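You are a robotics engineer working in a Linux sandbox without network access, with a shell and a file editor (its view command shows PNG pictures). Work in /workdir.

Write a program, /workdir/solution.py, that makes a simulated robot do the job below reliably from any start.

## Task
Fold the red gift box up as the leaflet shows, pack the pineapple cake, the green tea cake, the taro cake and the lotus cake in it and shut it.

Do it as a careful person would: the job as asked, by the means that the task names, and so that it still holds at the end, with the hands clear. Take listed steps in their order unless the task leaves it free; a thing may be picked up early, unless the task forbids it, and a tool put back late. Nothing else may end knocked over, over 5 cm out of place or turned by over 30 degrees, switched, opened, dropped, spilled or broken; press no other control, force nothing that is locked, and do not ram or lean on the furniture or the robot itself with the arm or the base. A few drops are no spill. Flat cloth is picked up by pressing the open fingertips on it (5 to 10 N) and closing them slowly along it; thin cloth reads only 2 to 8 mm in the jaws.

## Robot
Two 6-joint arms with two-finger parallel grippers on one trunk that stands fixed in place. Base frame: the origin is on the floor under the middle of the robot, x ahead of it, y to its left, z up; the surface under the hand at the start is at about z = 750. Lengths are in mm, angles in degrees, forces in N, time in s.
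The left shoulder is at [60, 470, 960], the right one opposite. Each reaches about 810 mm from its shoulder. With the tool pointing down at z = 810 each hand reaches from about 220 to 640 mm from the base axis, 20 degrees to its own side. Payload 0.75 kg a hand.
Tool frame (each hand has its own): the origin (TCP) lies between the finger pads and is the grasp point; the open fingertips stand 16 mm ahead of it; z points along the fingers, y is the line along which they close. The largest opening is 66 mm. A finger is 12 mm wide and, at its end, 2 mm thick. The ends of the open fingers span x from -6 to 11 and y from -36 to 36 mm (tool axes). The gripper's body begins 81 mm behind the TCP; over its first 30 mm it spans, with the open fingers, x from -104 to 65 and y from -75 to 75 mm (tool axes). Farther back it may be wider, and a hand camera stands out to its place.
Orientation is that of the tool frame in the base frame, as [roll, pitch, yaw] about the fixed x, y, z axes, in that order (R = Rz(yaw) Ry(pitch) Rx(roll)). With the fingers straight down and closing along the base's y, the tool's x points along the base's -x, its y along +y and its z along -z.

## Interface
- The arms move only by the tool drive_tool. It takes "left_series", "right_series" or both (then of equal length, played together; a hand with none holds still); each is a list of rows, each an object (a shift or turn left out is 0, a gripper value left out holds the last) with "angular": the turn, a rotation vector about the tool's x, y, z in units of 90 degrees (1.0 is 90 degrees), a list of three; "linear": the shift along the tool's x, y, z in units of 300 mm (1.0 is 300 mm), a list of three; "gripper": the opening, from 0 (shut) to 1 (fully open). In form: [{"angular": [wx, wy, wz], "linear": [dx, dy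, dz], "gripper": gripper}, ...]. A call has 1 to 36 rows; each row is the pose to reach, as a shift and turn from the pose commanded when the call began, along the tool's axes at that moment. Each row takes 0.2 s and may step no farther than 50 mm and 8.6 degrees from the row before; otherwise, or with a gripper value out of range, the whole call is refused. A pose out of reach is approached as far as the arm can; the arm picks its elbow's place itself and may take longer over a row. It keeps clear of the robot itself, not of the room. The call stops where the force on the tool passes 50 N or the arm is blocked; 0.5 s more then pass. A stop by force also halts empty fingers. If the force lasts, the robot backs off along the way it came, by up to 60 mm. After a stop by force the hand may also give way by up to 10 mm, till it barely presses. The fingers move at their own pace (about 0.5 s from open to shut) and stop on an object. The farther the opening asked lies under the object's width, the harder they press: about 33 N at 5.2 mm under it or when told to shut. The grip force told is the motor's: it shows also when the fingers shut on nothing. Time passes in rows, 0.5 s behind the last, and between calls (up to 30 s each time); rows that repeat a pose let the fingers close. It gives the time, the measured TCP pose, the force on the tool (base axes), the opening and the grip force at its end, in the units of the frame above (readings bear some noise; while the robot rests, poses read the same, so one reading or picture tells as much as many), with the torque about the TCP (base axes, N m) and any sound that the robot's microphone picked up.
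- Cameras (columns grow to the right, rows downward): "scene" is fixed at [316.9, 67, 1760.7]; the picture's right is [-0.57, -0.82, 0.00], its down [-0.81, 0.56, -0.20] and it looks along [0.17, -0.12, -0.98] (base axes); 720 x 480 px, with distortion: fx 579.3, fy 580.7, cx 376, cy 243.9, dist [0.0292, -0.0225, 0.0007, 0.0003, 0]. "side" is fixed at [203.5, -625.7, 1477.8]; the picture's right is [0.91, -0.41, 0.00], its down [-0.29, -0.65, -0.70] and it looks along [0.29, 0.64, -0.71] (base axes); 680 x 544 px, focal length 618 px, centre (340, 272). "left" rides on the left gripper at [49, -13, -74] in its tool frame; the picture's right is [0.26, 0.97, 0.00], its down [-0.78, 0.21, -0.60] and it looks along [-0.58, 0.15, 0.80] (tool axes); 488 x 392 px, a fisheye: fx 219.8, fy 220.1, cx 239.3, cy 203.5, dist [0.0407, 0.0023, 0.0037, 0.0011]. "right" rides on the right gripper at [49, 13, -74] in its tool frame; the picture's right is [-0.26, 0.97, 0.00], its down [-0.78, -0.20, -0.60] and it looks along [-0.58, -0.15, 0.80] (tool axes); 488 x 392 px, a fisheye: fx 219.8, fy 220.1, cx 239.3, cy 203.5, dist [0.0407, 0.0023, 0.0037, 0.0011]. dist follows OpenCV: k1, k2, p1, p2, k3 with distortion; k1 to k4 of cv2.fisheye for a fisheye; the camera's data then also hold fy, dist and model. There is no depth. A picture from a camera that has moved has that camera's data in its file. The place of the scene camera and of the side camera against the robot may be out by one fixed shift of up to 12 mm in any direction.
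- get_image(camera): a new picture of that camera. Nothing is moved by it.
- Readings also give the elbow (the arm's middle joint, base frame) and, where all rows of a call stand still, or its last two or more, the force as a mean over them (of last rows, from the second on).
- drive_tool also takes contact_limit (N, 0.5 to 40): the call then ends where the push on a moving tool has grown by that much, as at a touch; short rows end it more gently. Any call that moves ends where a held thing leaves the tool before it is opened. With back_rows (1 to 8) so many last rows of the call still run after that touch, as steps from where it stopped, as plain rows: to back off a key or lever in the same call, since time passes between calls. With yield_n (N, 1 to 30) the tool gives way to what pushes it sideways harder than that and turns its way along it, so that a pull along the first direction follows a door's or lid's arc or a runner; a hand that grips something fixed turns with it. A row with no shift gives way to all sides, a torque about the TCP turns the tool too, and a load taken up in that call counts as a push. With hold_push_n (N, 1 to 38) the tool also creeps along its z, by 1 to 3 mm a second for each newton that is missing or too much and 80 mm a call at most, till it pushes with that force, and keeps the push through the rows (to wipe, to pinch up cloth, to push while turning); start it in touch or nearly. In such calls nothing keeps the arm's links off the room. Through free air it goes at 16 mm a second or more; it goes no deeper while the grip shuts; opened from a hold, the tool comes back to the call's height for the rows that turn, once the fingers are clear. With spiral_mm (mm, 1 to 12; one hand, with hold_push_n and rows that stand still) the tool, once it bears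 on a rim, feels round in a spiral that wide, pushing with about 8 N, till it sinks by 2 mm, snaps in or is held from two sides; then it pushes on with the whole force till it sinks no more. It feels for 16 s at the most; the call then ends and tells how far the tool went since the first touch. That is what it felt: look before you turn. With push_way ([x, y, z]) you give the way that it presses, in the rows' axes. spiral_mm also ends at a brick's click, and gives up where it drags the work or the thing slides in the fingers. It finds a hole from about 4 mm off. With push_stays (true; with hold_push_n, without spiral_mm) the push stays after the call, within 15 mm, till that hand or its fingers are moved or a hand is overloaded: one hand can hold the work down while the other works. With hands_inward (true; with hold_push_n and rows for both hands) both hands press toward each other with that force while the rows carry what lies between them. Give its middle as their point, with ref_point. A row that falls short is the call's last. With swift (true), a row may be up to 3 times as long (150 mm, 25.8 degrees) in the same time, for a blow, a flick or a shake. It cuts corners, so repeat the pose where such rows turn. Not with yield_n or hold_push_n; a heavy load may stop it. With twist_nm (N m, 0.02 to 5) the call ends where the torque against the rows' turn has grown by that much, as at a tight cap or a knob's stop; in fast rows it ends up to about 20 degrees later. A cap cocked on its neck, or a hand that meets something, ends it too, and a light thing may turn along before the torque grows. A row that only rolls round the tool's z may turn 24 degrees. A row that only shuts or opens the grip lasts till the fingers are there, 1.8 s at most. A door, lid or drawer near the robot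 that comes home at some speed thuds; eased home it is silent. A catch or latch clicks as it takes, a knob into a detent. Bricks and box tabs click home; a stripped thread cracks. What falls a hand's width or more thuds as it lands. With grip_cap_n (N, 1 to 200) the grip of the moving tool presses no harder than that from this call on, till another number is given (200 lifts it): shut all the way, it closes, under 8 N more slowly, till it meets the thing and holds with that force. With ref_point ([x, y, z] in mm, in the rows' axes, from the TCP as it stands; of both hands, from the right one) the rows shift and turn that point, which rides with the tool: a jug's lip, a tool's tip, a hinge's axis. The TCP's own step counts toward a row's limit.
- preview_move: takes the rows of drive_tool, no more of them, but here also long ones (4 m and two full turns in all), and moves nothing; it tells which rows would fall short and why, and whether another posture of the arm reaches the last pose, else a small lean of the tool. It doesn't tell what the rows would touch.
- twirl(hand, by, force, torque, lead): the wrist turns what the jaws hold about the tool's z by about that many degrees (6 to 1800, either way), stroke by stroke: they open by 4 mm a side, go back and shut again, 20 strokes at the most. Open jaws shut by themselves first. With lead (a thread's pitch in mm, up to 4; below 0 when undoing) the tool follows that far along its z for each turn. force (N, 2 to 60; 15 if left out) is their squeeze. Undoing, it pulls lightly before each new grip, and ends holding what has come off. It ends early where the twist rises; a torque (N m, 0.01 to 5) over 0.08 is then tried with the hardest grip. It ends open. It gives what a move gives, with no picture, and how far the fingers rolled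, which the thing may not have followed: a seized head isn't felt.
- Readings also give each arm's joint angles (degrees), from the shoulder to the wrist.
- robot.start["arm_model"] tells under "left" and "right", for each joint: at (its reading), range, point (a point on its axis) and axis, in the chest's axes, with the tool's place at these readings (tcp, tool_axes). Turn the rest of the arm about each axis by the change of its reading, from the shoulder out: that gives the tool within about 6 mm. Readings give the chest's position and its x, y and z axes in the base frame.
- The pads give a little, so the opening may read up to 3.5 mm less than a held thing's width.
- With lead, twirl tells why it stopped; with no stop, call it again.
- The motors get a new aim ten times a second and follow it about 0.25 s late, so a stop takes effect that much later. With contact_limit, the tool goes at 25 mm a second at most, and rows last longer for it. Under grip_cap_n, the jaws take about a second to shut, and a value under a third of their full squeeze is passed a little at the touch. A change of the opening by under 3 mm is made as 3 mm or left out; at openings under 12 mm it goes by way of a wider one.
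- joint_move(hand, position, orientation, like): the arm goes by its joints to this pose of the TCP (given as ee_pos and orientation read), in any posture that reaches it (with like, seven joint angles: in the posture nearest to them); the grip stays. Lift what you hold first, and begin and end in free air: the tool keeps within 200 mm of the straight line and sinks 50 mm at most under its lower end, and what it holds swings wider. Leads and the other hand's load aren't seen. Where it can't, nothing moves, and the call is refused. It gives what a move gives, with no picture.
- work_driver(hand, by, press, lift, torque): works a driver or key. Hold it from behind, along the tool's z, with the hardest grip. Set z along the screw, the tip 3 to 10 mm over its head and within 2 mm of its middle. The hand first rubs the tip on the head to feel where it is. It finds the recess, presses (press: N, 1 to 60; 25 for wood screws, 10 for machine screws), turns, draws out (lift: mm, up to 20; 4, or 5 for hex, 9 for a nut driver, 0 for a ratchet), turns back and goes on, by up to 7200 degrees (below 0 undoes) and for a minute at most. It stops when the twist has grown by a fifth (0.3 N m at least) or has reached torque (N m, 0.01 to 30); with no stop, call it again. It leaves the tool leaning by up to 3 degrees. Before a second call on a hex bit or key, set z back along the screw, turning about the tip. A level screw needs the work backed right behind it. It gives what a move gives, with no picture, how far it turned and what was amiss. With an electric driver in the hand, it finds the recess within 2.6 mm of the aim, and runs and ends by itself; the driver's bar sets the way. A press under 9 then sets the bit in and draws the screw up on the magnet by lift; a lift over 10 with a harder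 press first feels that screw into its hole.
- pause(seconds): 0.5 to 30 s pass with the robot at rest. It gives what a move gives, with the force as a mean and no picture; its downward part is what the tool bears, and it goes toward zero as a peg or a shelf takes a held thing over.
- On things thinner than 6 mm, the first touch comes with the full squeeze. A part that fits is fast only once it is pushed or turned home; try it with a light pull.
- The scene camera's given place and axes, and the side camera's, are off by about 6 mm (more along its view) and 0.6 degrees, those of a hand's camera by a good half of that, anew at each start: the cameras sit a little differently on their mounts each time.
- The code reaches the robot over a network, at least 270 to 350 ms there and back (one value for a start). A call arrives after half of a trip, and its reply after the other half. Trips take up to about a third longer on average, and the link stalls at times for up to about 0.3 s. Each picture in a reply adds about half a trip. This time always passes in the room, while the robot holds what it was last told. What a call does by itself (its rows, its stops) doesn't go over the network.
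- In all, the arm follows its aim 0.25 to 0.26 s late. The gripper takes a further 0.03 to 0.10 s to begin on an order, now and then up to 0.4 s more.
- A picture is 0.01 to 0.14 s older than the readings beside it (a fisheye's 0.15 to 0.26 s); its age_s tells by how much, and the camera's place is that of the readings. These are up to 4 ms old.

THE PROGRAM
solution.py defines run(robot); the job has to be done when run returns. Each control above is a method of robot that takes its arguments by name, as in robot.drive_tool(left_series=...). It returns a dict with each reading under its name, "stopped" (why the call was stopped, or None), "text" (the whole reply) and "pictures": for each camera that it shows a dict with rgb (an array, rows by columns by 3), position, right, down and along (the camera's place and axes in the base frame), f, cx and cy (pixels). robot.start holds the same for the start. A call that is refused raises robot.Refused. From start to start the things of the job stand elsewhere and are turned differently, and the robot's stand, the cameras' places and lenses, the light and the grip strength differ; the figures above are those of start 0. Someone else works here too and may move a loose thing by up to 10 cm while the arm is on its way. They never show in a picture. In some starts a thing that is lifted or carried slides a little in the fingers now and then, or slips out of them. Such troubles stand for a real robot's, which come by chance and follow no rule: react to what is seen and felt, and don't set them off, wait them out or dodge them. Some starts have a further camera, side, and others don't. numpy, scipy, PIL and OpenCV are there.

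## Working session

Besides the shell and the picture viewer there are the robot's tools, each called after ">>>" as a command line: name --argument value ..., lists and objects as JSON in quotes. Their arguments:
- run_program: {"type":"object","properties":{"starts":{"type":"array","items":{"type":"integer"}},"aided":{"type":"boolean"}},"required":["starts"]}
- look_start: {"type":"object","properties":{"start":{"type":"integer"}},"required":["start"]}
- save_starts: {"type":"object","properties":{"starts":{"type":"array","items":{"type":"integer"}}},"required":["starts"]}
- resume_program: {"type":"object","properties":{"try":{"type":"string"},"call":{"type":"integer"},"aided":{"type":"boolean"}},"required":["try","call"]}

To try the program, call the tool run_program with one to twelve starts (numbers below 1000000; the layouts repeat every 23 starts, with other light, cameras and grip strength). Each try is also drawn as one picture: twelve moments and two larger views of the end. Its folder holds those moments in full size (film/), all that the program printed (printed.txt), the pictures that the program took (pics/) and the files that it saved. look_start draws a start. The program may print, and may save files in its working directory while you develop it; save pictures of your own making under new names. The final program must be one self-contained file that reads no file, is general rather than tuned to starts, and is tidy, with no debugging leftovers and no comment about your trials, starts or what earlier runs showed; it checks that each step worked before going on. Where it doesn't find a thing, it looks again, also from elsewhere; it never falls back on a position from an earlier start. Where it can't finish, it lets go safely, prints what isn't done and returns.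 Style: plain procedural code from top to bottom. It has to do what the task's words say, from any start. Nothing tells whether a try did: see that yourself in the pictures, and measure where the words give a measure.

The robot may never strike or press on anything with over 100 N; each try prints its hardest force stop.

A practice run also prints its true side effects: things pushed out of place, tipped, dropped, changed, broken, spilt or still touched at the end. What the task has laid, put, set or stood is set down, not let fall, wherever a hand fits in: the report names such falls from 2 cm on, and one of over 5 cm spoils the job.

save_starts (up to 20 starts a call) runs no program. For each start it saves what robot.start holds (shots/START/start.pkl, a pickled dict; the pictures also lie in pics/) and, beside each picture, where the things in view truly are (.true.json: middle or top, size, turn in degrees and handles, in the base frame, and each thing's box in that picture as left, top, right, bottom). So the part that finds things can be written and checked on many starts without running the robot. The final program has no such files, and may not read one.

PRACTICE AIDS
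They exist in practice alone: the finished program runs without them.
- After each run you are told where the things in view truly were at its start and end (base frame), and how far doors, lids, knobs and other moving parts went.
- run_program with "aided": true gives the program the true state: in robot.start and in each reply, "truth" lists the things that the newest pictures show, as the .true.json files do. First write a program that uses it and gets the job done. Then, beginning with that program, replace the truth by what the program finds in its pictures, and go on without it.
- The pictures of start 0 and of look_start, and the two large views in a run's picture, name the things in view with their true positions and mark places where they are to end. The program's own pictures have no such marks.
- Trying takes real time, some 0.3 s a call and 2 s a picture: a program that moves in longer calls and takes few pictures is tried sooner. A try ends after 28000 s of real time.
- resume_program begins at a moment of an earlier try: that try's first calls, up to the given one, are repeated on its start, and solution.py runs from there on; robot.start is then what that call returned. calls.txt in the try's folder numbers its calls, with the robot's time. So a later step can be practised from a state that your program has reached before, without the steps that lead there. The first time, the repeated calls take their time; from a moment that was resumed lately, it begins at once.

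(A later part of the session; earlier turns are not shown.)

```bash
cd /workdir/dev && cat s.py l.py
```

```text
# ---------------------------------------------------------------- folding

def other(hand):
    return HANDS[hand == "left"]


def go(hand, T, grip=None):
    """Swing the hand through the air to a pose."""
    send({hand: swing(hand, joints_for(hand, T), grip)})


def touching(hand, point, tilt, box=None):
    """The fingertips at a point in the box's frame, with the hand leaning to its own side."""
    T = leaning(hand, apply(STATE["box"] if box is None else box, point), tilt)
    if T is None:
        raise Trouble("the box is out of reach")
    return T


def hold(hand, u, v, tilt=25):
    """Press the card onto the table with the shut fingertips."""
    T = touching(hand, [u, v, CARD + 1.5], tilt)
    go(hand, shift(0, 0, 80) @ T, 0)
    send({hand: route(hand, [shift(0, 0, 10) @ T]) + route(hand, [T], 25) + route(hand, [T], force=-23 * UP)})


def let_go(hand, height=80):
    send({hand: route(hand, [ARM[hand]["aim"]]) + route(hand, [shift(0, 0, height) @ ARM[hand]["aim"]])})


def step_back(hand):
    if ARM[hand]["aim"][2, 3] < STATE["box"][2, 3] + 80:
        let_go(hand)
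    send({hand: swing(hand, HOME, 66)})


def crease(name, along=0.0):
    """Frame on the table under a crease of the flat blank, with x toward the flap's free edge."""
    _, axis, sense, at, _ = PANELS[name]
    return STATE["box"] @ (level(at, along, 0, np.pi * (sense > 0)) if axis else level(along, at, 0, sense * np.pi / 2))


def beside(frame, x, z, tilt, grip=0):
    """The hand, leaning away from a crease by tilt, with the inner edge of its lower fingertip at x, z."""
    T = frame @ shift(x, 0, z) @ turn(1, np.radians(tilt)) @ shift(-grip / 2, 0, 0)
    return T @ pose(axes(-UP, [0, -np.sign(frame[0, 1]), 0]), np.zeros(3))


def pry(hand, frame, length, angle):
    """Lift a flap that lies flat: a fingertip presses on its cut edge and carries that round the crease.

    The other hand, which holds the box down, leans against that push."""
    def play(stops):
        send({hand: [(command_for(hand, beside(frame, x, z, 9, 66), force), 66) for x, z, force in stops],
              holder: [(command_for(holder, ARM[holder]["aim"], -0.75 * (force @ out) * out - 24 * UP), 0) for _, _, force in stops]})

    out, push, holder = frame[:3, 0], 9 + 200 / length, other(hand)
    go(hand, beside(frame, length + 3, 60, 9, 66), 66)
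    move(hand, beside(frame, length + 3, 8, 9, 66))
    settle(hand)
    move(hand, beside(frame, length + 3, -1.5, 9, 66), speed=20, force=-3 * UP)
    for depth in (0, 0.7, 1.4, 2):
        play(3 * [(length - depth, depth - 1.5, -push * out - 2 * UP)])
        if (tip_pose(hand) - beside(frame, length, 0, 9, 66))[:3, 3] @ out < 1:
            break
    stops = [(length - x, z, -push * out - press * UP) for x, z, press in np.linspace((depth, depth - 1.5, 2), (2, 3, 0), 8)]
    for a in np.radians(angle) * np.array([0.07, 0.13, 0.22, 0.33, 0.46, 0.6, 0.74, 0.88, 1, 1]):
        c, s, radius = np.cos(a), np.sin(a), length - np.interp(a, [0, 0.2, 0.5, 1.1], [2, 3.5, 3.5, 1])
        stops.append((radius * c, radius * s, -(push - 1) * (c * out + s * UP) + min(200, 1000 * a) / length * (c * UP - s * out)))
    play(stops + [((length + gap) * c, (length + gap) * s, 0 * UP) for gap in (7, 15)])
    let_go(hand, 40)


def push_over(frame, length, angle):
    """Where the shut fingertips keep a flap at an angle: under its edge at first, then on its face."""
    tilt = np.interp(angle, [30, 80], [45, 30])
    a, t = np.radians(angle), np.radians(tilt)
    under = np.clip((100 - tilt - angle) / 30, 0, 1)
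    x, z = np.array([np.cos(a), np.sin(a)]) * (length - 10 * (1 - under)) + 3 * np.array([np.sin(a), -0.6 * np.cos(a)])
    return beside(frame, x - 14 * under * np.sin(t) + 3 * under, max(2.5, z + CARD / 2 - 14 * under * np.cos(t)), tilt)


def scoop(hand, frame, length, start, end):
    """Get the fingertips under a flap that is off the table, push it up and over to an angle, and ease it back."""
    out, rows = frame[:3, 0], []
    T = shift(*(22 * out)) @ push_over(frame, length, start - 3)
    go(hand, shift(0, 0, 60) @ T, 0)
    move(hand, T)
    settle(hand, 2)
    for a in np.linspace(start, end, 22):
        push = np.interp(a, [30, 140, 170], [160, 220, 480]) / length * (np.cos(np.radians(a)) * UP - np.sin(np.radians(a)) * out)
        rows.append((command_for(hand, push_over(frame, length, a), push - np.interp(a, [30, 70], [200, 0]) / length * out), 0))
    send({hand: 2 * rows[:1] + rows + rows[-1:]})
    move(hand, *[push_over(frame, length, a) for a in np.linspace(end, 0.4 * end, 8)])
    move(hand, ARM[hand]["aim"] @ shift(0, 0, -60))


def pinching(name, point, way, **folds):
    """The fingertips on either face of a panel at a point of it, having come from its edge along way."""
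    T = STATE["box"] @ panel_frames({**STATE["folds"], **folds})[name] @ shift(*point, CARD / 2)
    z = T[:3, :2] @ way
    x = np.cross(T[:3, 2], z)
    return pose(axes(z, -x * np.sign(x[0])), T[:3, 3])


def press_back_wall(hand, s):
    """Work the back wall up and right over, with the lid as its lever."""
    def at(back, slope):
        return pinching("lid", (0, 183), (0, -1), back=back, lid=slope - back)

    back = STATE["folds"]["back"]
    slope = back + STATE["folds"]["lid"]
    T = at(back, max(slope, 38))
    outside, inside = (pose(T[:3, :3], pinching("lid", (0, v), (0, -1))[:3, 3]) for v in (285, 245))
    hold(other(hand), 40 * s, -14, 15)
    go(hand, shift(0, 0, 60) @ outside, 66)
    move(hand, outside, inside, T)
    move(hand, grip=0)
    path = [(back, max(slope, 38))] + [step for step in ((45, 55), (70, 55), (120, 48), (170, 62)) if back < step[0]]
    rows = []
    for a in np.linspace(back, 172, 23):
        push = np.interp(a, [0, 60, 140, 170], [2, 7, 8, 13]) * (np.cos(np.radians(a)) * UP - np.sin(np.radians(a)) * STATE["box"][:3, 1])
        rows.append((command_for(hand, at(a, np.interp(a, *zip(*path))), push), 0))
    send({hand: rows + rows[-1:]})
    move(hand, *[at(a, np.interp(a, [90, 170], [40, 62])) for a in np.linspace(172, 90, 8)])
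    move(hand, grip=66)
    move(hand, ARM[hand]["aim"] @ shift(0, 0, -110))
    let_go(other(hand))


def lift_front_wall(hand, s):
    """Press the raised lid down, which tips the rest of the light blank up; take the front wall there, and crease it."""
    presser, folds = other(hand), STATE["folds"]
    lids = [panel_frames({name: share * angle for name, angle in folds.items()})["lid"] for share in np.linspace(1.3, 0.15, 6)]
    path = [touching(presser, apply(lid, [0, 180, CARD]), 15) for lid in lids]
    arc = [pinching("front", (28 * s, -84), (0, 1), front=a) for a in np.linspace(35, 85, 6)]
    T = pose(arc[0][:3, :3], apply(STATE["box"], [28 * s, -76, 2.4 * (folds["back"] + folds["lid"])]))
    send({presser: swing(presser, joints_for(presser, shift(0, 0, 30) @ path[0]), 0), hand: swing(hand, joints_for(hand, T @ shift(0, 0, -80)), 66)})
    move(presser, *path, speed=40)
    move(hand, T)
    move(hand, grip=0)
    move(presser, *path[::-1], shift(0, 0, 60) @ path[0])
    move(hand, *arc, speed=60, force=-4 * UP)
    move(hand, *arc[::-1])
    release(hand)


def raise_lid(hand):
    """Crease the lid so that it stays off the table."""
    hold(other(hand), 0, 75)
    if STATE["folds"]["lid"] < 4:
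        pry(hand, crease("lid"), 151, 70)
    else:
        scoop(hand, crease("lid"), 151, STATE["folds"]["lid"], 75)
    let_go(other(hand))


def press_front_wall(hand, s):
    hold(other(hand), 28 * s, 22, 40)
    scoop(hand, crease("front", 28 * s), 53, STATE["folds"]["front"], 165)
    let_go(other(hand))


def turn_box(goal):
    """Take the box by its front wall, drawing that upright, and slide it round on the table to a pose."""
    start = STATE["box"] @ shift(0, -34 * np.cos(np.radians(STATE["folds"]["front"])), 0)
    angle = untwist(inv(start) @ goal)[5]
    path = [shift(*(t * (goal - start)[:3, 3])) @ start @ turn(2, t * angle) for t in np.linspace(0, 1, 13)]
    choices = []
    for hand, u, slant, flip in itertools.product(HANDS, (0, -30, 30), (0, -0.25, 0.25, -0.5, 0.5), (1, -1)):
        grasp = pose(axes([slant, 0.035, -1], [flip, 0, 0]), [u, -54.7, 21.5])
        if all(reachable(hand, T @ grasp @ shift(0, 0, z)) for T in path for z in (3, -70)):
            wrist = max(abs(joints_for(hand, T @ grasp)[5]) for T in path)
            choices.append((abs(u) / 60 + abs(slant) + wrist, hand, grasp))
    if not choices:
        raise Trouble("the box can't be turned from here")
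    hand, grasp = min(choices, key=FIRST)[1:]
    go(hand, start @ grasp @ shift(0, 0, -70), 36)
    move(hand, start @ grasp)
    move(hand, grip=0)
    slide_box(hand, grasp, path)
    release(hand)


def fold_ear(hand, name):
    """Sweep an ear of a standing wall inward with the fingertips, far enough that it stays square."""
    s, end = -PANELS[name][2], 1 if name[0] == "b" else -1
    toward = -STATE["box"][0, :3]

    def at(angle, radius=38):
        F = panel_frames({**STATE["folds"], name: angle})[name]
        p = apply(F, [s * (85 + radius), end * 69, -np.interp(angle, [0, 90], [8, 4])])
        lean = [-s * np.interp(angle, [30, 130], [0.8, 0.5]), end * np.interp(angle, [70, 150], [0, 0.35]), -1]
        return tool([p[0], p[1], 14], lean, toward), STATE["box"][:3, :3] @ F[:3, 2]

    start = STATE["folds"][name] - 25
    go(hand, at(start, 65)[0] @ shift(0, 0, -90), 0)
    move(hand, at(start, 65)[0], at(start)[0])
    rows = []
    for angle in np.linspace(start, 152, 24):
        T, push = at(angle)
        rows.append((command_for(hand, T, 2 * push), 0))
    send({hand: rows})
    move(hand, at(140)[0], at(120)[0], at(100)[0], shift(0, 0, 70) @ at(90)[0])
    STATE["folds"][name] = 88


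def rolling(hand, n, keys):
    """Commands that lead the inner fingertip over the inner wall. Keys: fold angles, place on it, tilt, opening and forces."""
    s = -PANELS["outer" + n][2]
    frame = crease("outer" + n, 20)
    rows = []
    for A, B in zip(keys, keys[1:]):
        for outer, top, inner, radius, off, tilt, grip, push, drag in np.linspace(A, B, 7)[1:]:
            F = panel_frames({**FLAT, "outer" + n: outer, "top" + n: top, "inner" + n: inner})["inner" + n]
            x, _, z = apply(inv(frame) @ STATE["box"] @ F, [s * (148 + radius), 0, -off])
            rows.append((command_for(hand, beside(frame, x, z, tilt, -grip), (STATE["box"] @ F)[:3, :3] @ [s * drag, 0, push]), grip))
    return rows


def raise_side(hand, n):
    """Get the shut fingertips well under a side's lifted end, and push the side up against the ears."""
    frame = crease("outer" + n, 20)
    go(hand, beside(frame, 125, 80, 45), 0)
    move(hand, beside(frame, 125, 18, 45))
    keys = 2 * [[STATE["folds"][name + n] for name in ("outer", "top", "inner")] + [45, 6, 45, 0, 0, 0]]
    keys += [[8, 6, 44, 26, 2, 45, 0, 2, 0], [45, 10, 46, 24, 2, 35, 0, 2, 0], [92, 12, 55, 28, 2, 20, 0, 2, 0],
             [92, 15, 70, 32, 2, 20, 0, 2, 0], [40, 8, 30, 32, 8, 35, 0, 0, 0]]
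    send({hand: rolling(hand, n, keys)})
    move(hand, ARM[hand]["aim"] @ shift(0, 0, -50))


def lift_side(hand, n):
    """Take a side whose inner wall stands steeply by that wall, and draw it up against the ears."""
    def at(*angles):
        return pinching("inner" + n, (176 * SIDE[hand], 20), (-SIDE[hand], 0), **dict(zip(names, angles)))

    names = [name + n for name in ("outer", "top", "inner")]
    outer, top, inner = (STATE["folds"][name] for name in names)
    start = np.array([outer, top, max(inner, 46 - outer - top)])
    go(hand, shift(0, 0, 40) @ at(*start) @ shift(0, 0, -50), 50)
    move(hand, at(*start) @ shift(0, 0, -40), at(*start))
    move(hand, grip=0)
    move(hand, *[at(*angles) for angles in np.linspace(start, (92, 0, 0), 10)], speed=60, force=2 * UP)
    move(hand, at(70, 0, 15), at(46, 0, 28), speed=60)
    release(hand, 50)


def roll_side(hand, n, squaring=()):
    """One finger rolls a side's inner wall over the ears while the other scoops its outer wall upright; then they squeeze.

    The other hand's commands for squaring the walls are played once the outer wall is steep enough to guide the ears."""
    outer = STATE["folds"]["outer" + n]
    go(hand, beside(crease("outer" + n, 20), 135, 80, 45), 44)
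    rows = rolling(hand, n, [
        [outer, 0, 90 - outer, 45, 65, 45, 44, 0, 0], [outer, 0, 90 - outer, 20, 35, 45, 44, 0, 0],
        [outer, 0, 90 - outer, 20, 2, 45, 44, 0, 0], [75, 5, 55, 12, 2, 52, 52, 2, 0], [88, 12, 62, 22, 2, 52, 50, 2, 1],
        [90, 15, 80, 32, 2, 30, 42, 2, 1], [90, 20, 110, 40, 1, 10, 40, 2, 0], [90, 40, 120, 40, 0, 5, 24, 2, 2],
        [90, 55, 120, 40, 0, 0, 12, 0, 2]])
    send({hand: rows[:13]})
    if squaring:
        send({hand: 6 * rows[12:13] + rows[13:15], other(hand): squaring})
    send({hand: rows[14:]})
    move(hand, grip=0)
    if not 7 < STATE["reply"][hand + "_grip_width"] < 24:
        raise Trouble("the side wall isn't in the fingers")
    STATE["folds"].update({name + n: 90 for name in ("outer", "top", "inner", "fear", "bear")})


def tip_side(hand, n, grasp, angle, press):
    """Tip the jaws that squeeze a side wall: inward they draw its inner wall down, outward they lift it."""
    corner, a = crease("outer" + n) @ shift(0, 0, 54), np.radians(angle)
    T = corner @ turn(1, -a) @ shift(-22 * np.sin(a), 0, 0) @ inv(corner) @ STATE["box"] @ grasp
    if reachable(hand, T):
        move(hand, T, speed=25, force=-press * UP)


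def way_round(hand, grasp, press):
    """Poses by which the hand can slide the box round till the other hand reaches a pose on it."""
    start, side, path = STATE["box"], SIDE[hand], []
    for angle in np.radians(range(0, 170, 8)):
        T = shift(min(1, angle) * (max(365, STATE["bench"][0, 3] - 30) - start[0, 3]), 0, 0) @ start @ turn(2, -side * angle)
        aside = next((y for y in range(0, 200, 5) if reachable(hand, shift(3, side * (y - 3), 3) @ T @ grasp)), 200)
        path.append(shift(0, side * aside, 0) @ T)
        if reachable(other(hand), shift(12, 12 * side, -6) @ path[-1] @ press):
            return path
    raise Trouble("the side wall can't be turned to the other hand")


def slide_box(hand, grasp, path):
    move(hand, *[shift(0, 0, 1) @ T @ grasp for T in path], speed=90)
    settle(hand, 2)
    STATE["box"] = path[-1]


def press_fold(hand, n, grasp):
    """Turn the squeezed side wall toward the other arm, which lays its fingers on the wall's top and presses it home."""
    press = pose(axes([-0.79 * SIDE[hand], 0.43, -0.43], -UP), [82 * SIDE[hand], -37, 67]) @ shift(0, 0, 10)
    presser, path = other(hand), way_round(hand, grasp, press)
    slide_box(hand, grasp, path)
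    tip_side(hand, n, grasp, 13, 6)
    T = STATE["box"] @ press
    aside = shift(0, 60 * SIDE[presser], 10) @ T @ shift(0, 0, -25)
    go(presser, aside, 0)
    move(presser, shift(0, 0, 10) @ T)
    settle(presser)
    for squeeze, push in ((14, 15), (10, 28), (6, 38), (14, 38), (4, 38)):
        if not STATE["heard"]:
            move(presser, T, speed=25, force=-push * UP)
            move(hand, force=-6 * UP, grip_cap_n=squeeze)
    if STATE["heard"]:
        move(hand, grip=24)
        move(presser, force=-30 * UP)
    move(presser, T)
    move(presser, shift(0, 0, 10) @ T, aside)
    send({presser: swing(presser, HOME, 66)})
    tip_side(hand, n, grasp, 0, 0)
    move(hand, grip=0, grip_cap_n=16)
    slide_box(hand, grasp, path[::-1])


def latch_side(hand, n):
    """Rock the squeezed side wall till its tabs stand over their slots and click in; where that fails, press them in."""
    grasp = inv(STATE["box"]) @ ARM[hand]["aim"]
    grasp[::2, 3] = 85 * SIDE[hand], (tip_pose(hand) - STATE["box"])[2, 3]
    for angle, press in ((8, 10), (-3, 0), (8, 14), (14, 15), (19, 16), (23, 16)):
        if not STATE["heard"]:
            tip_side(hand, n, grasp, angle, press)
    if STATE["heard"]:
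        move(hand, grip=40)
    tip_side(hand, n, grasp, 0, 0)
    if not STATE["heard"]:
        step_back(other(hand))
        press_fold(hand, n, grasp)
    if not STATE["heard"]:
        hold(other(hand), -38 * SIDE[hand], -18, 20)
    release(hand, 60)
    step_back(other(hand))


def press_tops():
    """Lay the fingers across the tops of both side walls and press them home."""
    poses = {hand: tool([80 * s, 0, 63], [-0.87 * s, 0, -0.5], -UP) @ shift(0, 0, 14) for hand, s in SIDE.items()}
    send({hand: swing(hand, joints_for(hand, shift(0, 0, 30) @ T), 0) for hand, T in poses.items()})
    send({hand: route(hand, [T], 30) + route(hand, [T], force=-15 * UP) + 3 * route(hand, [T], force=-31 * UP)[-1:] for hand, T in poses.items()})
    send({hand: route(hand, [T]) + route(hand, [shift(0, 0, 40) @ T]) for hand, T in poses.items()})


def bring(goal):
    """Take the finished tray between the fingertips of both hands, and slide it to a pose."""
    def rows(hand, box, u, z, push):
        return route(hand, [touching(hand, [u * SIDE[hand], 0, z], 40, box)], 60, force=-push * SIDE[hand] * box[:3, 0])

    start = STATE["box"]
    send({hand: swing(hand, joints_for(hand, touching(hand, [125 * SIDE[hand], 0, 60], 40)), 0) for hand in HANDS})
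    for stop in ((start, 100, 25, 0), (start, 90, 25, 0), (start, 90, 25, 4), (blend(start, goal, 0.5), 90, 25, 4), (goal, 90, 25, 4),
                 (goal, 92, 25, 0), (goal, 125, 45, 0)):
        send({hand: rows(hand, *stop) for hand in HANDS})
    STATE["box"] = goal


def hold_ears(hand, n):
    """Hold the box with a fingertip on the slope of each ear; gives the commands that draw the ears' walls upright."""
    def at(share, angle):
        goal = {"front": angle + 1, "back": angle - 1, "fear" + n: 84, "bear" + n: 84}
        frames = panel_frames({name: now + share * (goal.get(name, now) - now) for name, now in STATE["folds"].items()})
        a, b = (apply(frames[ear + n], [122 * SIDE[hand], v, CARD / 2]) for ear, v in (("fear", -96), ("bear", 96)))
        T = tool((a + b) / 2, np.cross(b - a, [1, 0, -0.18 * SIDE[hand]]), np.cross(UP, b - a) * SIDE[hand])
        return T, min(np.linalg.norm(b - a) - 4, 66)

    STATE["folds"].update({ear + n: min(STATE["folds"][ear + n] - 2, 81) for ear in ("fear", "bear")})
    T, grip = at(0, 90)
    go(hand, shift(0, 0, 50) @ T, grip)
    move(hand, shift(0, 0, 6) @ T)
    settle(hand)
    move(hand, T, speed=20, force=-8 * UP)
    stops = [at(share, 97) for share in np.r_[np.linspace(0, 1, 9), 1, 1]] + [at(1, 93)]
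    STATE["folds"].update(front=87, back=87)
    return [(command_for(hand, T, -13 * UP), grip) for T, grip in stops]


def release(hand, grip=30):
    move(hand, grip=grip)
    move(hand, ARM[hand]["aim"] @ shift(0, 0, -65), grip_cap_n=200)


# ---------------------------------------------------------------- the lid

def lid_frame(panel, **folds):
    return STATE["box"] @ panel_frames({**STATE["folds"], **folds})[panel]


def astride(hand, frame, u, v, slant, off=0.0):
    """The fingertips on either side of a panel's plane, coming from the hand's own side."""
    s, a = SIDE[hand], np.radians(slant)
    return frame @ pose(axes([-s * np.cos(a), -np.sin(a), 0], [0, 45 - slant, 0]), [s * u, v, CARD / 2 + off])


def fold_wing(hand, name):
    """Lead a wing of the upright lid round its crease with one finger, while the other passes behind the lid."""
    def at(angle, radius=32):
        a = np.radians(angle)
        x, off = radius * np.cos(a) + 3.5 * np.sin(a), radius * np.sin(a) - 2 * np.cos(a)
        grip = 42 if angle < 100 else off + np.interp(angle, [120, 150], [8, 2])
        return astride(hand, lid_frame("lid"), 77 + x, 170, 25, off - grip / 2), grip

    start, end = min(STATE["folds"][name], 70) - 28, 157
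    go(hand, shift(0, 0, 40) @ at(start, 70)[0], 42)
    move(hand, at(start, 70)[0], at(start)[0])
    settle(hand, 2)
    angles = np.r_[np.linspace(start, end, 22), end, end, np.linspace(end, 88, 8)]
    send({hand: [(command_for(hand, at(a)[0], 3 * lid_frame(name, **{name: a})[:3, 2]), at(a)[1]) for a in angles]})
    move(hand, ARM[hand]["aim"] @ shift(0, 0, -70))
    STATE["folds"][name] = 90


def work_wing(hand, name):
    """One hand stands the lid upright and holds it across its flat tuck flap; the other folds its wing."""
    holder, rest = other(hand), STATE["folds"]["lid"]
    arc = [astride(holder, lid_frame("lid", lid=a), 5, 193, 78) for a in np.linspace(rest, 0, 6)]
    go(holder, arc[0] @ shift(0, 0, -110), 50)
    move(holder, arc[0])
    move(holder, grip=0)
    move(holder, *arc, speed=70, force=-10 * UP)
    STATE["folds"]["lid"] = 0
    fold_wing(hand, name)
    STATE["folds"]["lid"] = max(rest, -28)
    move(holder, astride(holder, lid_frame("lid"), 5, 193, 78), speed=70, force=-3 * UP)
    move(holder, grip=50)
    move(holder, ARM[holder]["aim"] @ shift(0, 0, -110))


def hold_tray():
    wall = touching("right", [-85, 0, 57], 38)
    go("right", shift(0, -10, 25) @ wall, 0)
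    settle("right")
    move("right", wall, speed=30)
    move("right", force=-17 * UP)


def work_tuck():
    """Take the tuck flap by its faces and turn it round its crease."""
    lid, tuck = STATE["folds"]["lid"], STATE["folds"]["tuck"]
    arc = [astride("left", lid_frame("tuck", lid=a, tuck=b), 0, 221, 68) for a, b in
           np.vstack([np.linspace((lid, tuck), (-48, 108), 10), np.linspace((-48, 108), (-30, 55), 5)])]
    hold_tray()
    go("left", arc[0] @ shift(0, 0, -90), 50)
    move("left", arc[0])
    settle("left", 2)
    move("left", grip=0)
    move("left", *arc, speed=70)
    move("left", grip=40)
    move("left", arc[-1] @ shift(0, 0, -70))
    let_go("right")
    STATE["folds"].update(lid=-30, tuck=55)


def lead_tuck():
    """Draw the lid down by its tuck flap with one fingertip, and lead that in behind the front wall.

    The fingertip works close to the hand that holds the tray, so that the tray doesn't turn."""
    def at(p, lean):
        R = turn(1, np.radians(lean))[:3, :3] @ axes([0, -0.58, -1], [0, -1, 0])
        return pose(R, p - 33 * R[:, 1] * np.sign(R[0, 1]) + 3 * UP)

    lid, tuck = STATE["folds"]["lid"], STATE["folds"]["tuck"]
    first = at(apply(lid_frame("tuck"), [-45, 244, -14]), 0)
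    go("left", shift(0, 0, 70) @ first, 66)
    move("left", first)
    settle("left")
    keys = np.array([(lid, tuck, 0, 0, 0), (min(lid + 35, 54), max(tuck, 62), 0, 0, 0), (56, 85, 6, 3, 1), (59, 109, 14, 5, 2),
                     (59, 109, 14, 5, 2), (70, 106, 16, 5, 2), (76, 102, 13, 0, 5)])
    rows = {hand: [] for hand in HANDS}
    for A, B in zip(keys, keys[1:]):
        for lid, tuck, lean, push, press in np.linspace(A, B, 4 + int(np.abs(B - A).max() / 4))[1:]:
            F = lid_frame("tuck", lid=lid, tuck=tuck)
            rows["left"].append((command_for("left", at(apply(F, [-45, 244, 0]), lean), push * F[:3, 2] - press * UP), 66))
            rows["right"].append((command_for("right", ARM["right"]["aim"], 0.7 * push * AHEAD - 17 * UP), 0))
    send(rows)


def work_lid():
    """One hand holds the tray while the other tucks the lid in; then the first presses the lid down."""
    hold_tray()
    if STATE["folds"]["lid"] < 68:
        lead_tuck()
    press_lid()


def press_lid():
    shut = touching("right", [-64, -10, 56], 38)
    move("right")
    move("right", shift(0, -26, 38) @ shut, shift(0, 0, 34) @ shut, shift(0, 0, 23) @ shut, speed=50)
    move("left", ARM["left"]["aim"] @ shift(0, 0, -90), speed=40)
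    for z, highest in ((12, 23), (6, 17), (0, 6)):
        move("right", shift(0, 0, z) @ shut, speed=25, force=(z - 12) * UP)
        if (tip_pose("right") - shut)[2, 3] > highest:
            raise Trouble("the lid doesn't go down")
    let_go("right")
    STATE["folds"].update(lid=90, tuck=90)
```

```bash
cd /workdir/dev && cat dbg.py; cat t.sh r.sh pk.sh; cat an40.py; cat e39.py; ls ../runs/133_start1018
```

```text
# ---- debug helpers
import pickle, time, traceback
def log(*a):
    with open('log.txt','a') as f: __import__('builtins').print(*a,file=f)
np.set_printoptions(suppress=True,linewidth=200,precision=1)
SHORT={'front wall':'front','back wall':'back','lid':'lid','tuck flap':'tuck'}
for _s,_n in (('right','+'),('left','-')):
    for _a,_b in (('outer wall','outer'),('wall top','top'),('inner wall','inner'),('front ear','fear'),('back ear','bear'),('lid wing','wing')): SHORT[_s+' '+_a]=_b+_n
class Counted:
    def __init__(s,r,n=0): s.r=r; s.n=n; s.start=r.start; s.truth={}; s.Refused=getattr(r,"Refused",KeyError)
    def __getattr__(s,k):
        def f(**kw):
            s.n+=1; r=getattr(s.r,k)(**kw)
            if k in('drive_tool','joint_move','pause'):
                for l in r['text'].splitlines():
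                    if not l.startswith(('clock','left_','right_','chest','left joints allow','right joints allow','stops so far')): log('   !',s.n,l)
            if k=='get_image':
                for t in r.get('truth',[]): s.truth[t['name']]=t
            return r
        return f
def checkpoint(name):
    st={k:v for k,v in STATE.items() if k not in('robot','views','pics')}
    pickle.dump((st,ARM,STATE['robot'].n),open(name+'.ck','wb')); name.isdigit() or log("CHECKPOINT",name,"call",STATE["robot"].n)
def restore(robot,path):
    st,arm,n=pickle.load(open('/workdir/runs/'+path+'.ck','rb')); STATE.update(st); ARM.update(arm); STATE['robot']=Counted(robot,n); STATE['views']=[]; STATE.setdefault('loose',{n for n in STATE['folds'] if n not in STATE.get('latched',[]) and n[:3]!='top'}); STATE['folds']={**FLAT,**STATE['folds']}; STATE['carrying']=False; STATE['talk']=0; [a.setdefault('guessed',False) for a in ARM.values()]
_k=[0]; _last={}
def peek(label,cams=('left','right','scene','side'),pics=None,extra=None):
    rb=STATE['robot']; ims=[]
    if not pics: rb.truth={}; pics=[snap(c) for c in cams if c in HANDS or c in STATE['fixed']]
    pics=[{k:v for k,v in p.items() if k not in('red','even','votes')} for p in pics]
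    for p in pics:
        im=p['rgb']; c=p['name']
        if c not in HANDS:
            m=apply(inv(p['pose'])@STATE['box'],[0,30,50]); u=project(p,m); s=400/(p['f']*400/m[2])
            im=cv2.warpAffine(im,np.array([[s,0,240-s*u[0]],[0,s,196-s*u[1]]]),(480,392),flags=cv2.INTER_CUBIC)
        ims.append((255*(im/255.)**0.7).astype(np.uint8))
    im=np.ascontiguousarray(np.hstack(ims)); cv2.putText(im,'%d %s'%(_k[0],label),(5,20),0,0.7,(0,0,255),2)
    cv2.imwrite('pk%02d.png'%_k[0],im[...,::-1])
    T=rb.truth; b=T.get('red gift box')
    pickle.dump((pics,T,{k:v for k,v in STATE.items() if k in('box','folds')},{h:(tip_pose(h),ARM[h]['q'],ARM[h]['grip']) for h in HANDS},extra),open('pk%02d.pkl'%_k[0],'wb'))
    log('#%d %s:'%(_k[0],label),' '.join('%s=%.0f'%x for x in sorted((SHORT[n[13:]],t['now']) for n,t in T.items() if 'now' in t and abs(t['now']-_last.get(n,0))>1.5)), '| box',b and '%d %d %d %d t%d'%(*b['centre'],b['yaw'],b['tilt'])); _k[0]+=1
    _last.update({n:t['now'] for n,t in T.items() if 'now' in t and abs(t['now']-_last.get(n,0))>1.5})
def where(h,label=''):
    with open('wh.pkl','ab') as f: pickle.dump((h,label,solve_joints(h,ARM[h]['command']),ARM[h]['q'],STATE['reply'][h+'_contact_force'],STATE['reply'][h+'_torque']),f)
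    B=STATE['box']; r=STATE['reply']
    log('  ',label,h[0],'at',(inv(B)@tip_pose(h))[:3,3],'aim',(inv(B)@ARM[h]['aim'])[:3,3],'F',np.array(r[h+'_contact_force'])@B[:3,:3],'w',r[h+'_grip_width'])
def print(*a,**k):
    if str(a[:1])[2:].startswith(('Not done','The box is')): log(a[0][:60])
    if k or str(a[:1])=="('EXC',)" or "MOCK" in globals() or "TR" in globals() or "bad" in globals(): __import__("builtins").print(*a,**k)
real_run=run
def run(robot):
    try: main(robot)
    except Exception: log(traceback.format_exc()[-700:]); print('EXC')
    checkpoint('end')
_look=look
def look(*s):
    if 'MOCK' in globals():
        send({h:swing(h,watching(h),66) for h in HANDS}); return 1
    rb=STATE['robot']; rb.truth={}; before=(STATE['box'],dict(STATE['folds'])); t0=time.process_time(); r=_look(*s); B=STATE['box']
    log('look %.2f (%.0fs) box'%(r,time.process_time()-t0),B[:3,3],'%.1f'%np.degrees(np.arctan2(B[1,0],B[0,0])),'moved',untwist(inv(before[0])@B)[[0,1,5]]*[1,1,57.3],' '.join('%s=%.0f'%(n,a) for n,a in sorted(STATE['folds'].items()) if abs(a)>2))
    peek('look',pics=STATE['pics'],extra=(before,s)); return r
_send0=send
def send(commands,**o):
    k=STATE.get('talk')
    if not k: return _send0(commands,**o)
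    n=max(map(len,commands.values()))
    for i in range(0,n,k):
        _send0({h:r[min(i,len(r)-1):i+k] for h,r in commands.items()},**o)
        for h in commands: where(h)
        if STATE.get('cams'): peek('t',STATE['cams'])
def traced(f,show=lambda r:''):
    def g(*a,**k):
        r=f(*a,**k); log('>',f.__name__,*[x for x in a if isinstance(x,str)],show(r),'call',STATE['robot'].n); return r
    g.__name__=f.__name__; return g
_attempt=attempt
def attempt(step,*a):
    def f(*a):
        try: step(*a)
        except Exception as e: log('TROUBLE',re.sub('the force on the tool passed its|\\(the readings.*','',str(e)),[x.name+':%d'%x.lineno for x in traceback.extract_tb(e.__traceback__)[1:]]); peek('trouble'); raise
    f.__name__=step.__name__
    if step is not stand_aside: checkpoint('%d'%STATE['robot'].n); log(">>",STATE["robot"].n,step.__name__,*[x for x in a if isinstance(x,str)])
    return _attempt(f,*a)
survey=traced(survey,str)
def cake_err(name,fit):
    t=STATE['robot'].truth.get(name+' cake')
    if not fit: return 'None'
    if not t: return str(fit[0][:2,3])
    return '%s err %s %.0f %s'%(fit[0][:2,3].round(),fit[0][:2,3]-t['centre'][:2],(np.degrees(np.arctan2(fit[0][1,0],fit[0][0,0]))-t['yaw']+90)%180-90,'' if fit[1]==FACES[0] else fit[1])
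def lean(p): return {k:v for k,v in p.items() if k not in('red','even','votes')}
_find_cakes=find_cakes
def find_cakes(names):
    t=time.process_time(); pics=_find_cakes(names)
    log('found (%.0fs, %d pics)'%(time.process_time()-t,len(pics)),*[n[0]+cake_err(n,STATE['cakes'][n]) for n in names])
    pickle.dump(([lean(p) for p in pics],STATE['box'],STATE['robot'].truth),open('over%d.pkl'%STATE['robot'].n,'wb')); return pics
_check_cake=check_cake
def check_cake(pic,name,xy,reach=22):
    r=_check_cake(pic,name,xy,reach)
    if reach==22:
        log('  near',name,cake_err(name,r and r[1:])); pickle.dump((lean(pic),name,xy,STATE['box'],STATE['robot'].truth),open('near%d.pkl'%STATE['robot'].n,'wb'))
    return r
_latch=latch_side
def latch_side(hand,n):
    log('>> w',STATE['reply'][hand+'_grip_width']); _latch(hand,n)
def auto(robot,runs):
    t=lambda r:float(open('/workdir/runs/%s/calls.txt'%r.split('/')[0]).read().splitlines()[int(r.split('/')[1])-1].split()[1])
    r=min(runs,key=lambda r:abs(t(r)-robot.start['clock'])); log(r); restore(robot,r)
_lg=let_go
def let_go(h,*a):
    if traceback.extract_stack()[-2].name=='press_lid': where(h,'lid')
    _lg(h,*a)
#!/bin/bash
# troubles and outcome of every start of a run: t.sh 109
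for d in /workdir/runs/$1_*; do echo "== ${d##*/} sides $(grep -c '^>> [0-9]* work_side' $d/log.txt) lids $(grep -c '^>> [0-9]* work_lid' $d/log.txt) steps $(grep -c '^>> [0-9]' $d/log.txt) $(grep '^>> w' $d/log.txt | tr -d '>\n')"; grep "TROUBLE\|^The box\|^Not\|Error\|crack\|thud" $d/log.txt | sed "s/; the commanded pose[^[]*/ /; s/, 'send:[0-9]*'//g; s/, 'move:[0-9]*'//g" | cut -c1-170; done
#!/bin/bash
# short log of one run dir: r.sh 081_start2 [width]
cat /workdir/runs/$1/log.txt | grep -v "^look\|near\|CHECKP\|   ! .*stopped\|^> survey" | sed 's/^#\([0-9]*\) look:/#\1/' | awk '/^>>/{printf "%s ",$0;next}{print}' | sed 's/>> //g; s/  */ /g' | cut -c1-${2:-190} | head -90
#!/bin/bash
# pk.sh [run] idx... : stack peek pictures into v/m.png
python3 - "$@" <<'P'
import sys,glob,cv2,numpy as np
a=sys.argv[1:]; run=sorted(glob.glob('/workdir/runs/*'))[-1]
if a and '_' in a[0]: run='/workdir/runs/'+a.pop(0)
fs=[f'{run}/pk{int(i):02d}.png' for i in a] or sorted(glob.glob(run+'/pk*.png'))
rows=[[]]
for f in fs:
    im=cv2.imread(f)
    if im is None: continue
    if sum(i.shape[1] for i in rows[-1])+im.shape[1]>1960: rows.append([])
    rows[-1].append(im)
rows=[np.hstack(r) for r in rows]; w=max(r.shape[1] for r in rows)
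cv2.imwrite('/workdir/v/m.png',np.vstack([np.pad(r,((0,0),(0,w-r.shape[1]),(0,0))) for r in rows]))
P
import sys; sys.path.insert(0,'/workdir')
from solution import *
import solution as S, builtins
print=builtins.print
f=sys.argv[1]
pics,box,truth=pickle.load(open(f,'rb')); STATE['box']=box
xy=np.array([float(sys.argv[3]),float(sys.argv[4])]); name=sys.argv[2]
print(box[2,3],spot_cakes(pics[:8])[name],spot_cakes(pics)[name])
ims=[]
for p in pics[:16]:
    s,top=fit_face(p,xy,FACES[0],14); print(p['name'],'%.3f'%s,top[:2,3],np.round(tint(p,top,FACES[0]),3).tolist())
    ims.append(cv2.resize(np.clip((np.exp(patch(p,level(*xy,box[2,3]+22,0),70))-0.1)*200,0,255).astype(np.uint8),None,fx=1.5,fy=1.5))
cv2.imwrite('/workdir/v/m.png',np.vstack([np.hstack(ims[:8]),np.hstack(ims[8:16])])[...,::-1] if len(ims)==16 else np.hstack(ims)[...,::-1])
_ts=tip_side
def tip_side(h,n,g,a,p):
    _ts(h,n,g,a,p); where(h,'tip %d'%a)
    if a in(14,13,23): peek('tip')
_s1=send
def send(c,**o):
    _s1(c,**o)
    f=traceback.extract_stack()[-2].name
    if f=='roll_side': where('left');where('right'); peek('roll')
    if 'grip_cap_n' in o and o['grip_cap_n'] in (6,4): where('left');where('right'); peek('press')
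def main(robot):
    auto(robot,RUNS); STATE['heard']=[]
    attempt(work_side,'left','+')
RUNS= ['116_start1003/275']
109.ck
116.ck
127.ck
138.ck
149.ck
160.ck
171.ck
182.ck
193.ck
2.ck
204.ck
223.ck
234.ck
253.ck
264.ck
283.ck
294.ck
313.ck
44.ck
54.ck
74.ck
91.ck
calls.txt
end.ck
film
film.png
log.txt
near56.pkl
near77.pkl
near94.pkl
over54.pkl
pics
pk00.pkl
pk00.png
pk01.pkl
pk01.png
pk02.pkl
pk02.png
pk03.pkl
pk03.png
pk04.pkl
pk04.png
pk05.pkl
pk05.png
pk06.pkl
pk06.png
pk07.pkl
pk07.png
pk08.pkl
pk08.png
pk09.pkl
pk09.png
pk10.pkl
pk10.png
pk11.pkl
pk11.png
pk12.pkl
pk12.png
pk13.pkl
pk13.png
pk14.pkl
pk14.png
pk15.pkl
pk15.png
pk16.pkl
pk16.png
pk17.pkl
pk17.png
pk18.pkl
pk18.png
pk19.pkl
pk19.png
pk20.pkl
pk20.png
pk21.pkl
pk21.png
printed.txt
solution.py
```

```bash
cd /workdir/dev && ls ../shots | tr '\n' ' '; echo; ls ../runs/*/over*.pkl | awk -F/ '{print $3}' | sed 's/.*_start//' | sort -n | uniq | tr '\n' ' '; echo; cat c.py v.py; ls ../shots/0 ../shots/0/pics
```

```text
0 1 10 11 12 13 14 15 16 17 18 19 2 20 21 22 23 24 25 3 4 5 6 7 8 9 
0 1 2 3 4 5 6 7 8 9 10 11 12 13 14 15 16 17 18 19 20 21 22 28 1001 1002 1003 1004 1005 1006 1007 1008 1009 1010 1011 1012 1013 1014 1015 1016 1017 1018 1019 1020 1021 


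# ---------------------------------------------------------------- seeing

def snap(name):
    """A new picture, with the camera's corrected pose."""
    pic = dict(STATE["robot"].get_image(camera=name)["pictures"][name], name=name)
    pic["pose"] = tip_pose(name) @ ARM[name]["mount"] if name in HANDS else STATE["fixed"][name]
    return pic


def level(x, y, z, yaw):
    return shift(x, y, z) @ turn(2, yaw)


def from_above(pic, image, z, cell):
    """The image laid out on the level plane z: rows along x from 0, columns along y from -750."""
    X, Y = np.meshgrid(np.arange(0, 900, cell), np.arange(-750, 750, cell), indexing="ij")
    at = project(pic, apply(inv(pic["pose"]), np.stack([X, Y, np.full(X.shape, z)], -1))).astype(np.float32)
    return cv2.remap(image, at[..., 0], at[..., 1], cv2.INTER_LINEAR)


def search_blank(pic, z):
    """Rough pose of the flat blank in a picture, and the share of it that is seen red."""
    red, even = redness(pic)
    card = np.where(red > 0.22, 1.0, np.where(even[..., 1] > 0.6, -1.0, 0.0)).astype(np.float32)
    plan = from_above(pic, card, z + CARD, 4.0)
    best = (-np.inf, None)
    for yaw in np.radians(np.arange(0, 360, 3)):
        shape = np.zeros((151, 151), np.float32)
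        for panel in PANELS.values():
            corners = np.array(panel[4]) @ turn(2, yaw)[:2, :2].T / 4 + 75
            cv2.fillPoly(shape, [np.round(corners[:, ::-1] * 8).astype(np.int32)], 1, shift=3)
        score = cv2.filter2D(plan, -1, 2 * shape - cv2.dilate(shape, np.ones((7, 7))), borderType=cv2.BORDER_CONSTANT)
        i, j = np.unravel_index(np.argmax(score), score.shape)
        if score[i, j] / shape.sum() > best[0]:
            best = (score[i, j] / shape.sum(), level(4.0 * i, 4.0 * j - 750, z, yaw))
    return best


def fit_view(pic, view, reaches):
    """Pose of the flat blank in the camera's axes, and how firmly the picture fixes it; None if it doesn't fit."""
    for reach in reaches:
        _, P, pixels, normals, _ = silhouette(pic, view, FLAT)
        gap = find_edges(pic, pixels, normals, reach) if len(P) else np.zeros(0)
        seen = np.isfinite(gap)
        if seen.sum() < 50:
            return None
        P, normals, goal = P[seen], normals[seen], (pixels + normals * gap[:, None])[seen]
        for _ in range(4):
            misses = [np.sum((project(pic, apply(view @ twist(v), P)) - goal) * normals, 1)
                      for v in np.vstack([np.zeros(6), 1e-4 * np.eye(6)])]
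            J = (np.array(misses[1:]) - misses[0]).T / 1e-4
            weight = 1 / (1 + (5 * misses[0] / reach) ** 2)
            firmness = J.T @ (J * weight[:, None]) + np.diag([0.01] * 3 + [100] * 3)
            view = view @ twist(-np.linalg.solve(firmness, J.T @ (weight * misses[0])))
    return (view, firmness) if np.median(np.abs(misses[0])) < 0.45 else None


def calibrate():
    """Fit joint offsets, camera mounts and the blank's places to all pictures of the flat blank."""
    views, places = STATE["views"], STATE["places"]
    rigid = np.r_[1, 1, 1, np.radians([1, 1, 1])]
    spreads = {"table": np.array([30.0])}
    for hand in HANDS:
        spreads[hand, "offsets"] = np.radians([1.5, 0.7, 1, 3, 3, 2])
        spreads[hand, "mount"] = rigid * [3, 3, 3, 0.5, 0.5, 0.3]
        spreads[hand, "base"] = rigid * [1.5, 1.5, 1.5, 0.25, 0.25, 0.1]
    spreads.update({name: rigid * [8, 8, 12, 0.7, 0.7, 0.7] for name in STATE["fixed"]})
    spreads.update({i: np.array([30, 30, 0.1]) for i in range(len(places))})
    cuts = np.cumsum([len(v) for v in spreads.values()])

    def unpack(x):
        return {key: part * spreads[key] for key, part in zip(spreads, np.split(x, cuts[:-1]))}

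    def place(p, i):
        return places[i] @ level(p[i][0], p[i][1], p["table"][0], p[i][2])

    def camera(p, pic):
        name = pic["name"]
        if name not in HANDS:
            return camera_pose(pic) @ twist(p[name])
        return (base(p, name) @ links(name, pic["q"] + p[name, "offsets"])[6] @ TIP @ twist(p[name, "mount"])
                @ ARM[name]["given_mount"])

    def base(p, hand):
        return shift(60, 470 * SIDE[hand], 900) @ twist(p[hand, "base"]) @ shift(-60, -470 * SIDE[hand], -900)

    def misfit(x, fits):
        p = unpack(x)
        return np.concatenate([x] + [root @ untwist(inv(view) @ inv(camera(p, pic)) @ place(p, pic["place"]))
                                     for pic, view, root in fits])

    x = np.zeros(cuts[-1])
    for wide in (True, False):
        fits, p = [], unpack(x)
        for pic in views:
            reaches = (36, 30, 24, 18, 12, 8, 5, 3) if wide and pic["name"] in HANDS else (10, 6, 3, 3)
            fit = fit_view(pic, inv(camera(p, pic)) @ place(p, pic["place"]), reaches)
            if fit:
                doubt = 0.3 * np.linalg.inv(fit[1]) + np.diag((rigid * [0.4, 0.4, 0.4, 0.08, 0.08, 0.08]) ** 2)
                fits.append((pic, fit[0], np.linalg.cholesky(np.linalg.inv(doubt)).T))
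        result = least_squares(misfit, x, args=(fits,), loss="soft_l1", f_scale=2.5, max_nfev=12)
        x = result.x
    p = unpack(x)
    for hand in HANDS:
        arm = ARM[hand]
        arm.update(base=base(p, hand), offsets=p[hand, "offsets"], mount=twist(p[hand, "mount"]) @ arm["given_mount"])
        arm["aim"] = tip_pose(hand, arm["wanted"])
    for pic in views:
        if pic["name"] not in HANDS:
            STATE["fixed"][pic["name"]] = camera(p, pic)
    places[:] = [place(p, i) for i in range(len(places))]
    STATE["box"] = places[-1]
    good = np.abs(result.fun[len(x):].reshape(-1, 6)).max(1) < 5
    return {name: sum(ok for ok, fit in zip(good, fits) if fit[0]["name"] == name) for name in HANDS + tuple(STATE["fixed"])}


LOOKS = [[-8, 45, 48, -14, 86, -72], [12, 27, 88, -41, 64, -56], [4, 13, 105, -52, 53, -17], [-5, 20, 90, -6, 72, -27],
         [0, 14, 113, 24, 30, 10], [0, 33, 72, 23, 81, 37], [-2, 40, 54, 27, 59, 112], [-14, 28, 93, 60, 35, 104]]


def survey():
    """Take pictures of the flat blank with every camera, and calibrate on them."""
    STATE.setdefault("places", []).append(STATE["box"])
    place = len(STATE["places"]) - 1
    STATE["views"] += [dict(snap(name), place=place) for name in STATE["fixed"]]
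    middle = apply(STATE["box"], [0, 35, 0])
    for hand in HANDS:
        waist = np.arctan2(470 - SIDE[hand] * middle[1], middle[0] - 60)
        for posture in LOOKS:
            rows = swing(hand, np.radians(posture) + [waist, 0, 0, 0, 0, 0], 66)
            send({hand: rows + rows[-1:] * 2})
            STATE["views"].append(dict(snap(hand), place=place, q=ARM[hand]["q"]))
        send({hand: swing(hand, HOME)})
    return calibrate()


def votes(pic):
    """+1 where the picture shows red card, -1 where it shows the table, 0 elsewhere; at half size."""
    if "votes" not in pic:
        red, even = redness(pic)
        pic["votes"] = np.where(red > 0.22, 1, np.where(even[..., 1] > 0.5, -1, 0)).astype(np.float32)[::2, ::2]
    return pic["votes"]


OUTLINES = {name: np.vstack([np.linspace(a, b, 1 + int(np.linalg.norm(np.subtract(b, a)) / 30), endpoint=False)
                             for a, b in zip(panel[4], panel[4][1:] + panel[4][:1])]) for name, panel in PANELS.items()}


def overlap(pics, box, folds):
    """How well the model covers the red in the pictures, and no table."""
    frames = panel_frames(folds)
    points = np.vstack([apply(box @ frames[name], np.c_[P, np.full(len(P), CARD / 2)]) for name, P in OUTLINES.items()])
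    cuts = np.cumsum([len(P) for P in OUTLINES.values()])[:-1]
    score = 0.0
    for pic in pics:
        mask = np.zeros(votes(pic).shape, np.uint8)
        for part in np.split(np.round(project(pic, apply(inv(pic["pose"]), points)) * 4).astype(np.int32), cuts):
            cv2.fillPoly(mask, [part], 1, shift=3)
        score += votes(pic)[mask > 0].sum() / max((votes(pic) > 0).sum(), 1000)
    return score / len(pics)


def fit_edges(pics, box, folds, names):
    """Refine the box's place and the named folds on the card's outline."""
    folds = dict(folds)
    spread = np.r_[10, 10, 0.1, [8.0] * len(names)]
    for reach in (8, 5, 3):
        marks = []
        for pic in pics:
            panel, P, pixels, normals, _ = silhouette(pic, inv(pic["pose"]) @ box, folds)
            gap = find_edges(pic, pixels, normals, reach) if len(P) else np.zeros(0)
            seen = np.isfinite(gap)
            index = [list(PANELS).index(name) for name in panel[seen]]
            marks.append((pic, index, np.c_[P[seen], np.ones(seen.sum())], normals[seen], (pixels + normals * gap[:, None])[seen]))

        def misses(x):
            x = x * spread
            frames = np.array(list(panel_frames({**folds, **{n: folds[n] + d for n, d in zip(names, x[3:])}}).values()))
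            return np.concatenate([np.sum((project(pic, np.einsum("nij,nj->ni", (inv(pic["pose"]) @ box @ level(x[0], x[1], 0, x[2]) @ frames)[index], P))
                                           - goal) * normals, 1) for pic, index, P, normals, goal in marks])

        x = np.zeros(len(spread))
        first = misses(x)
        J = np.array([misses(step) - first for step in 1e-3 * np.eye(len(x))]).T / 1e-3
        for _ in range(6):
            weight = 1 / (1 + (4 * (first + J @ x) / reach) ** 2)
            firmness = 0.25 * J.T @ (J * weight[:, None]) + np.eye(len(x))
            x = -np.linalg.solve(firmness, 0.25 * J.T @ (weight * first))
        x = x * spread
        box = box @ level(x[0], x[1], 0, x[2])
        folds.update({n: folds[n] + d for n, d in zip(names, x[3:])})
    return box, folds


RANGES = {"front": (0, 108), "back": (0, 108), "lid": (-84, 96), "tuck": (-48, 108), "outer": (0, 96), "top": (0, 96),
          "inner": (0, 96), "fear": (-60, 108), "bear": (-60, 108), "wing": (-24, 108)}


def climb(pics, box, folds, step):
    """Shift and turn the model by steps for as long as it fits the better for it."""
    for _ in range(12):
        tries = [box] + [box @ level(x, y, 0, w / 150) for x, y, w in step * np.vstack([np.eye(3), -np.eye(3)])]
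        best = np.argmax([overlap(pics, T, folds) for T in tries])
        if best == 0:
            break
        box = tries[best]
    return box


def fit_box(pics, box, groups):
    """Bring the model into line with the pictures; each group names folds that are searched for together."""
    folds = dict(STATE["folds"])
    for step in (12, 6, 3):
        for names in map(str.split, groups):
            ranges = [np.arange(*RANGES[name.strip("+-")], 6.0 * len(names)) if step > 3 else folds[name] + np.arange(-6, 7, 3)
                      for name in names]
            old = [folds[name] for name in names]
            best = max(itertools.product(*ranges),
                       key=lambda new: overlap(pics, box, {**folds, **dict(zip(names, new))}) - 2e-5 * np.abs(np.subtract(new, old)).sum())
            folds.update(zip(names, best))
        box = climb(pics, box, folds, step)
    box, folds = fit_edges(pics, box, folds, sorted(STATE["loose"]))
    return overlap(pics, box, folds), box, folds


def update_box(pics, groups):
    """Fit the box where it should be; if it fits poorly there, search for it all round."""
    STATE["loose"].update(*map(str.split, groups))
    fit = fit_box(pics, STATE["box"], groups)
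    if fit[0] < 0.78:
        folds = STATE["folds"]
        starts = [climb(pics, climb(pics, STATE["box"] @ turn(2, yaw), folds, 48), folds, 24) for yaw in np.radians(range(0, 360, 30))]
        starts.sort(key=lambda T: -overlap(pics, T, folds))
        elsewhere = max((fit_box(pics, T, groups) for T in starts[:3]), key=FIRST)
        if elsewhere[0] > fit[0] + 0.02:
            fit = elsewhere
    STATE["box"], STATE["folds"] = fit[1:]
    return fit[0]
../shots/0:
pics
start.pkl

../shots/0/pics:
000_left.json
000_left.png
000_left.true.json
000_right.json
000_right.png
000_right.true.json
000_scene.json
000_scene.png
000_scene.true.json
000_side.json
000_side.png
000_side.true.json
```

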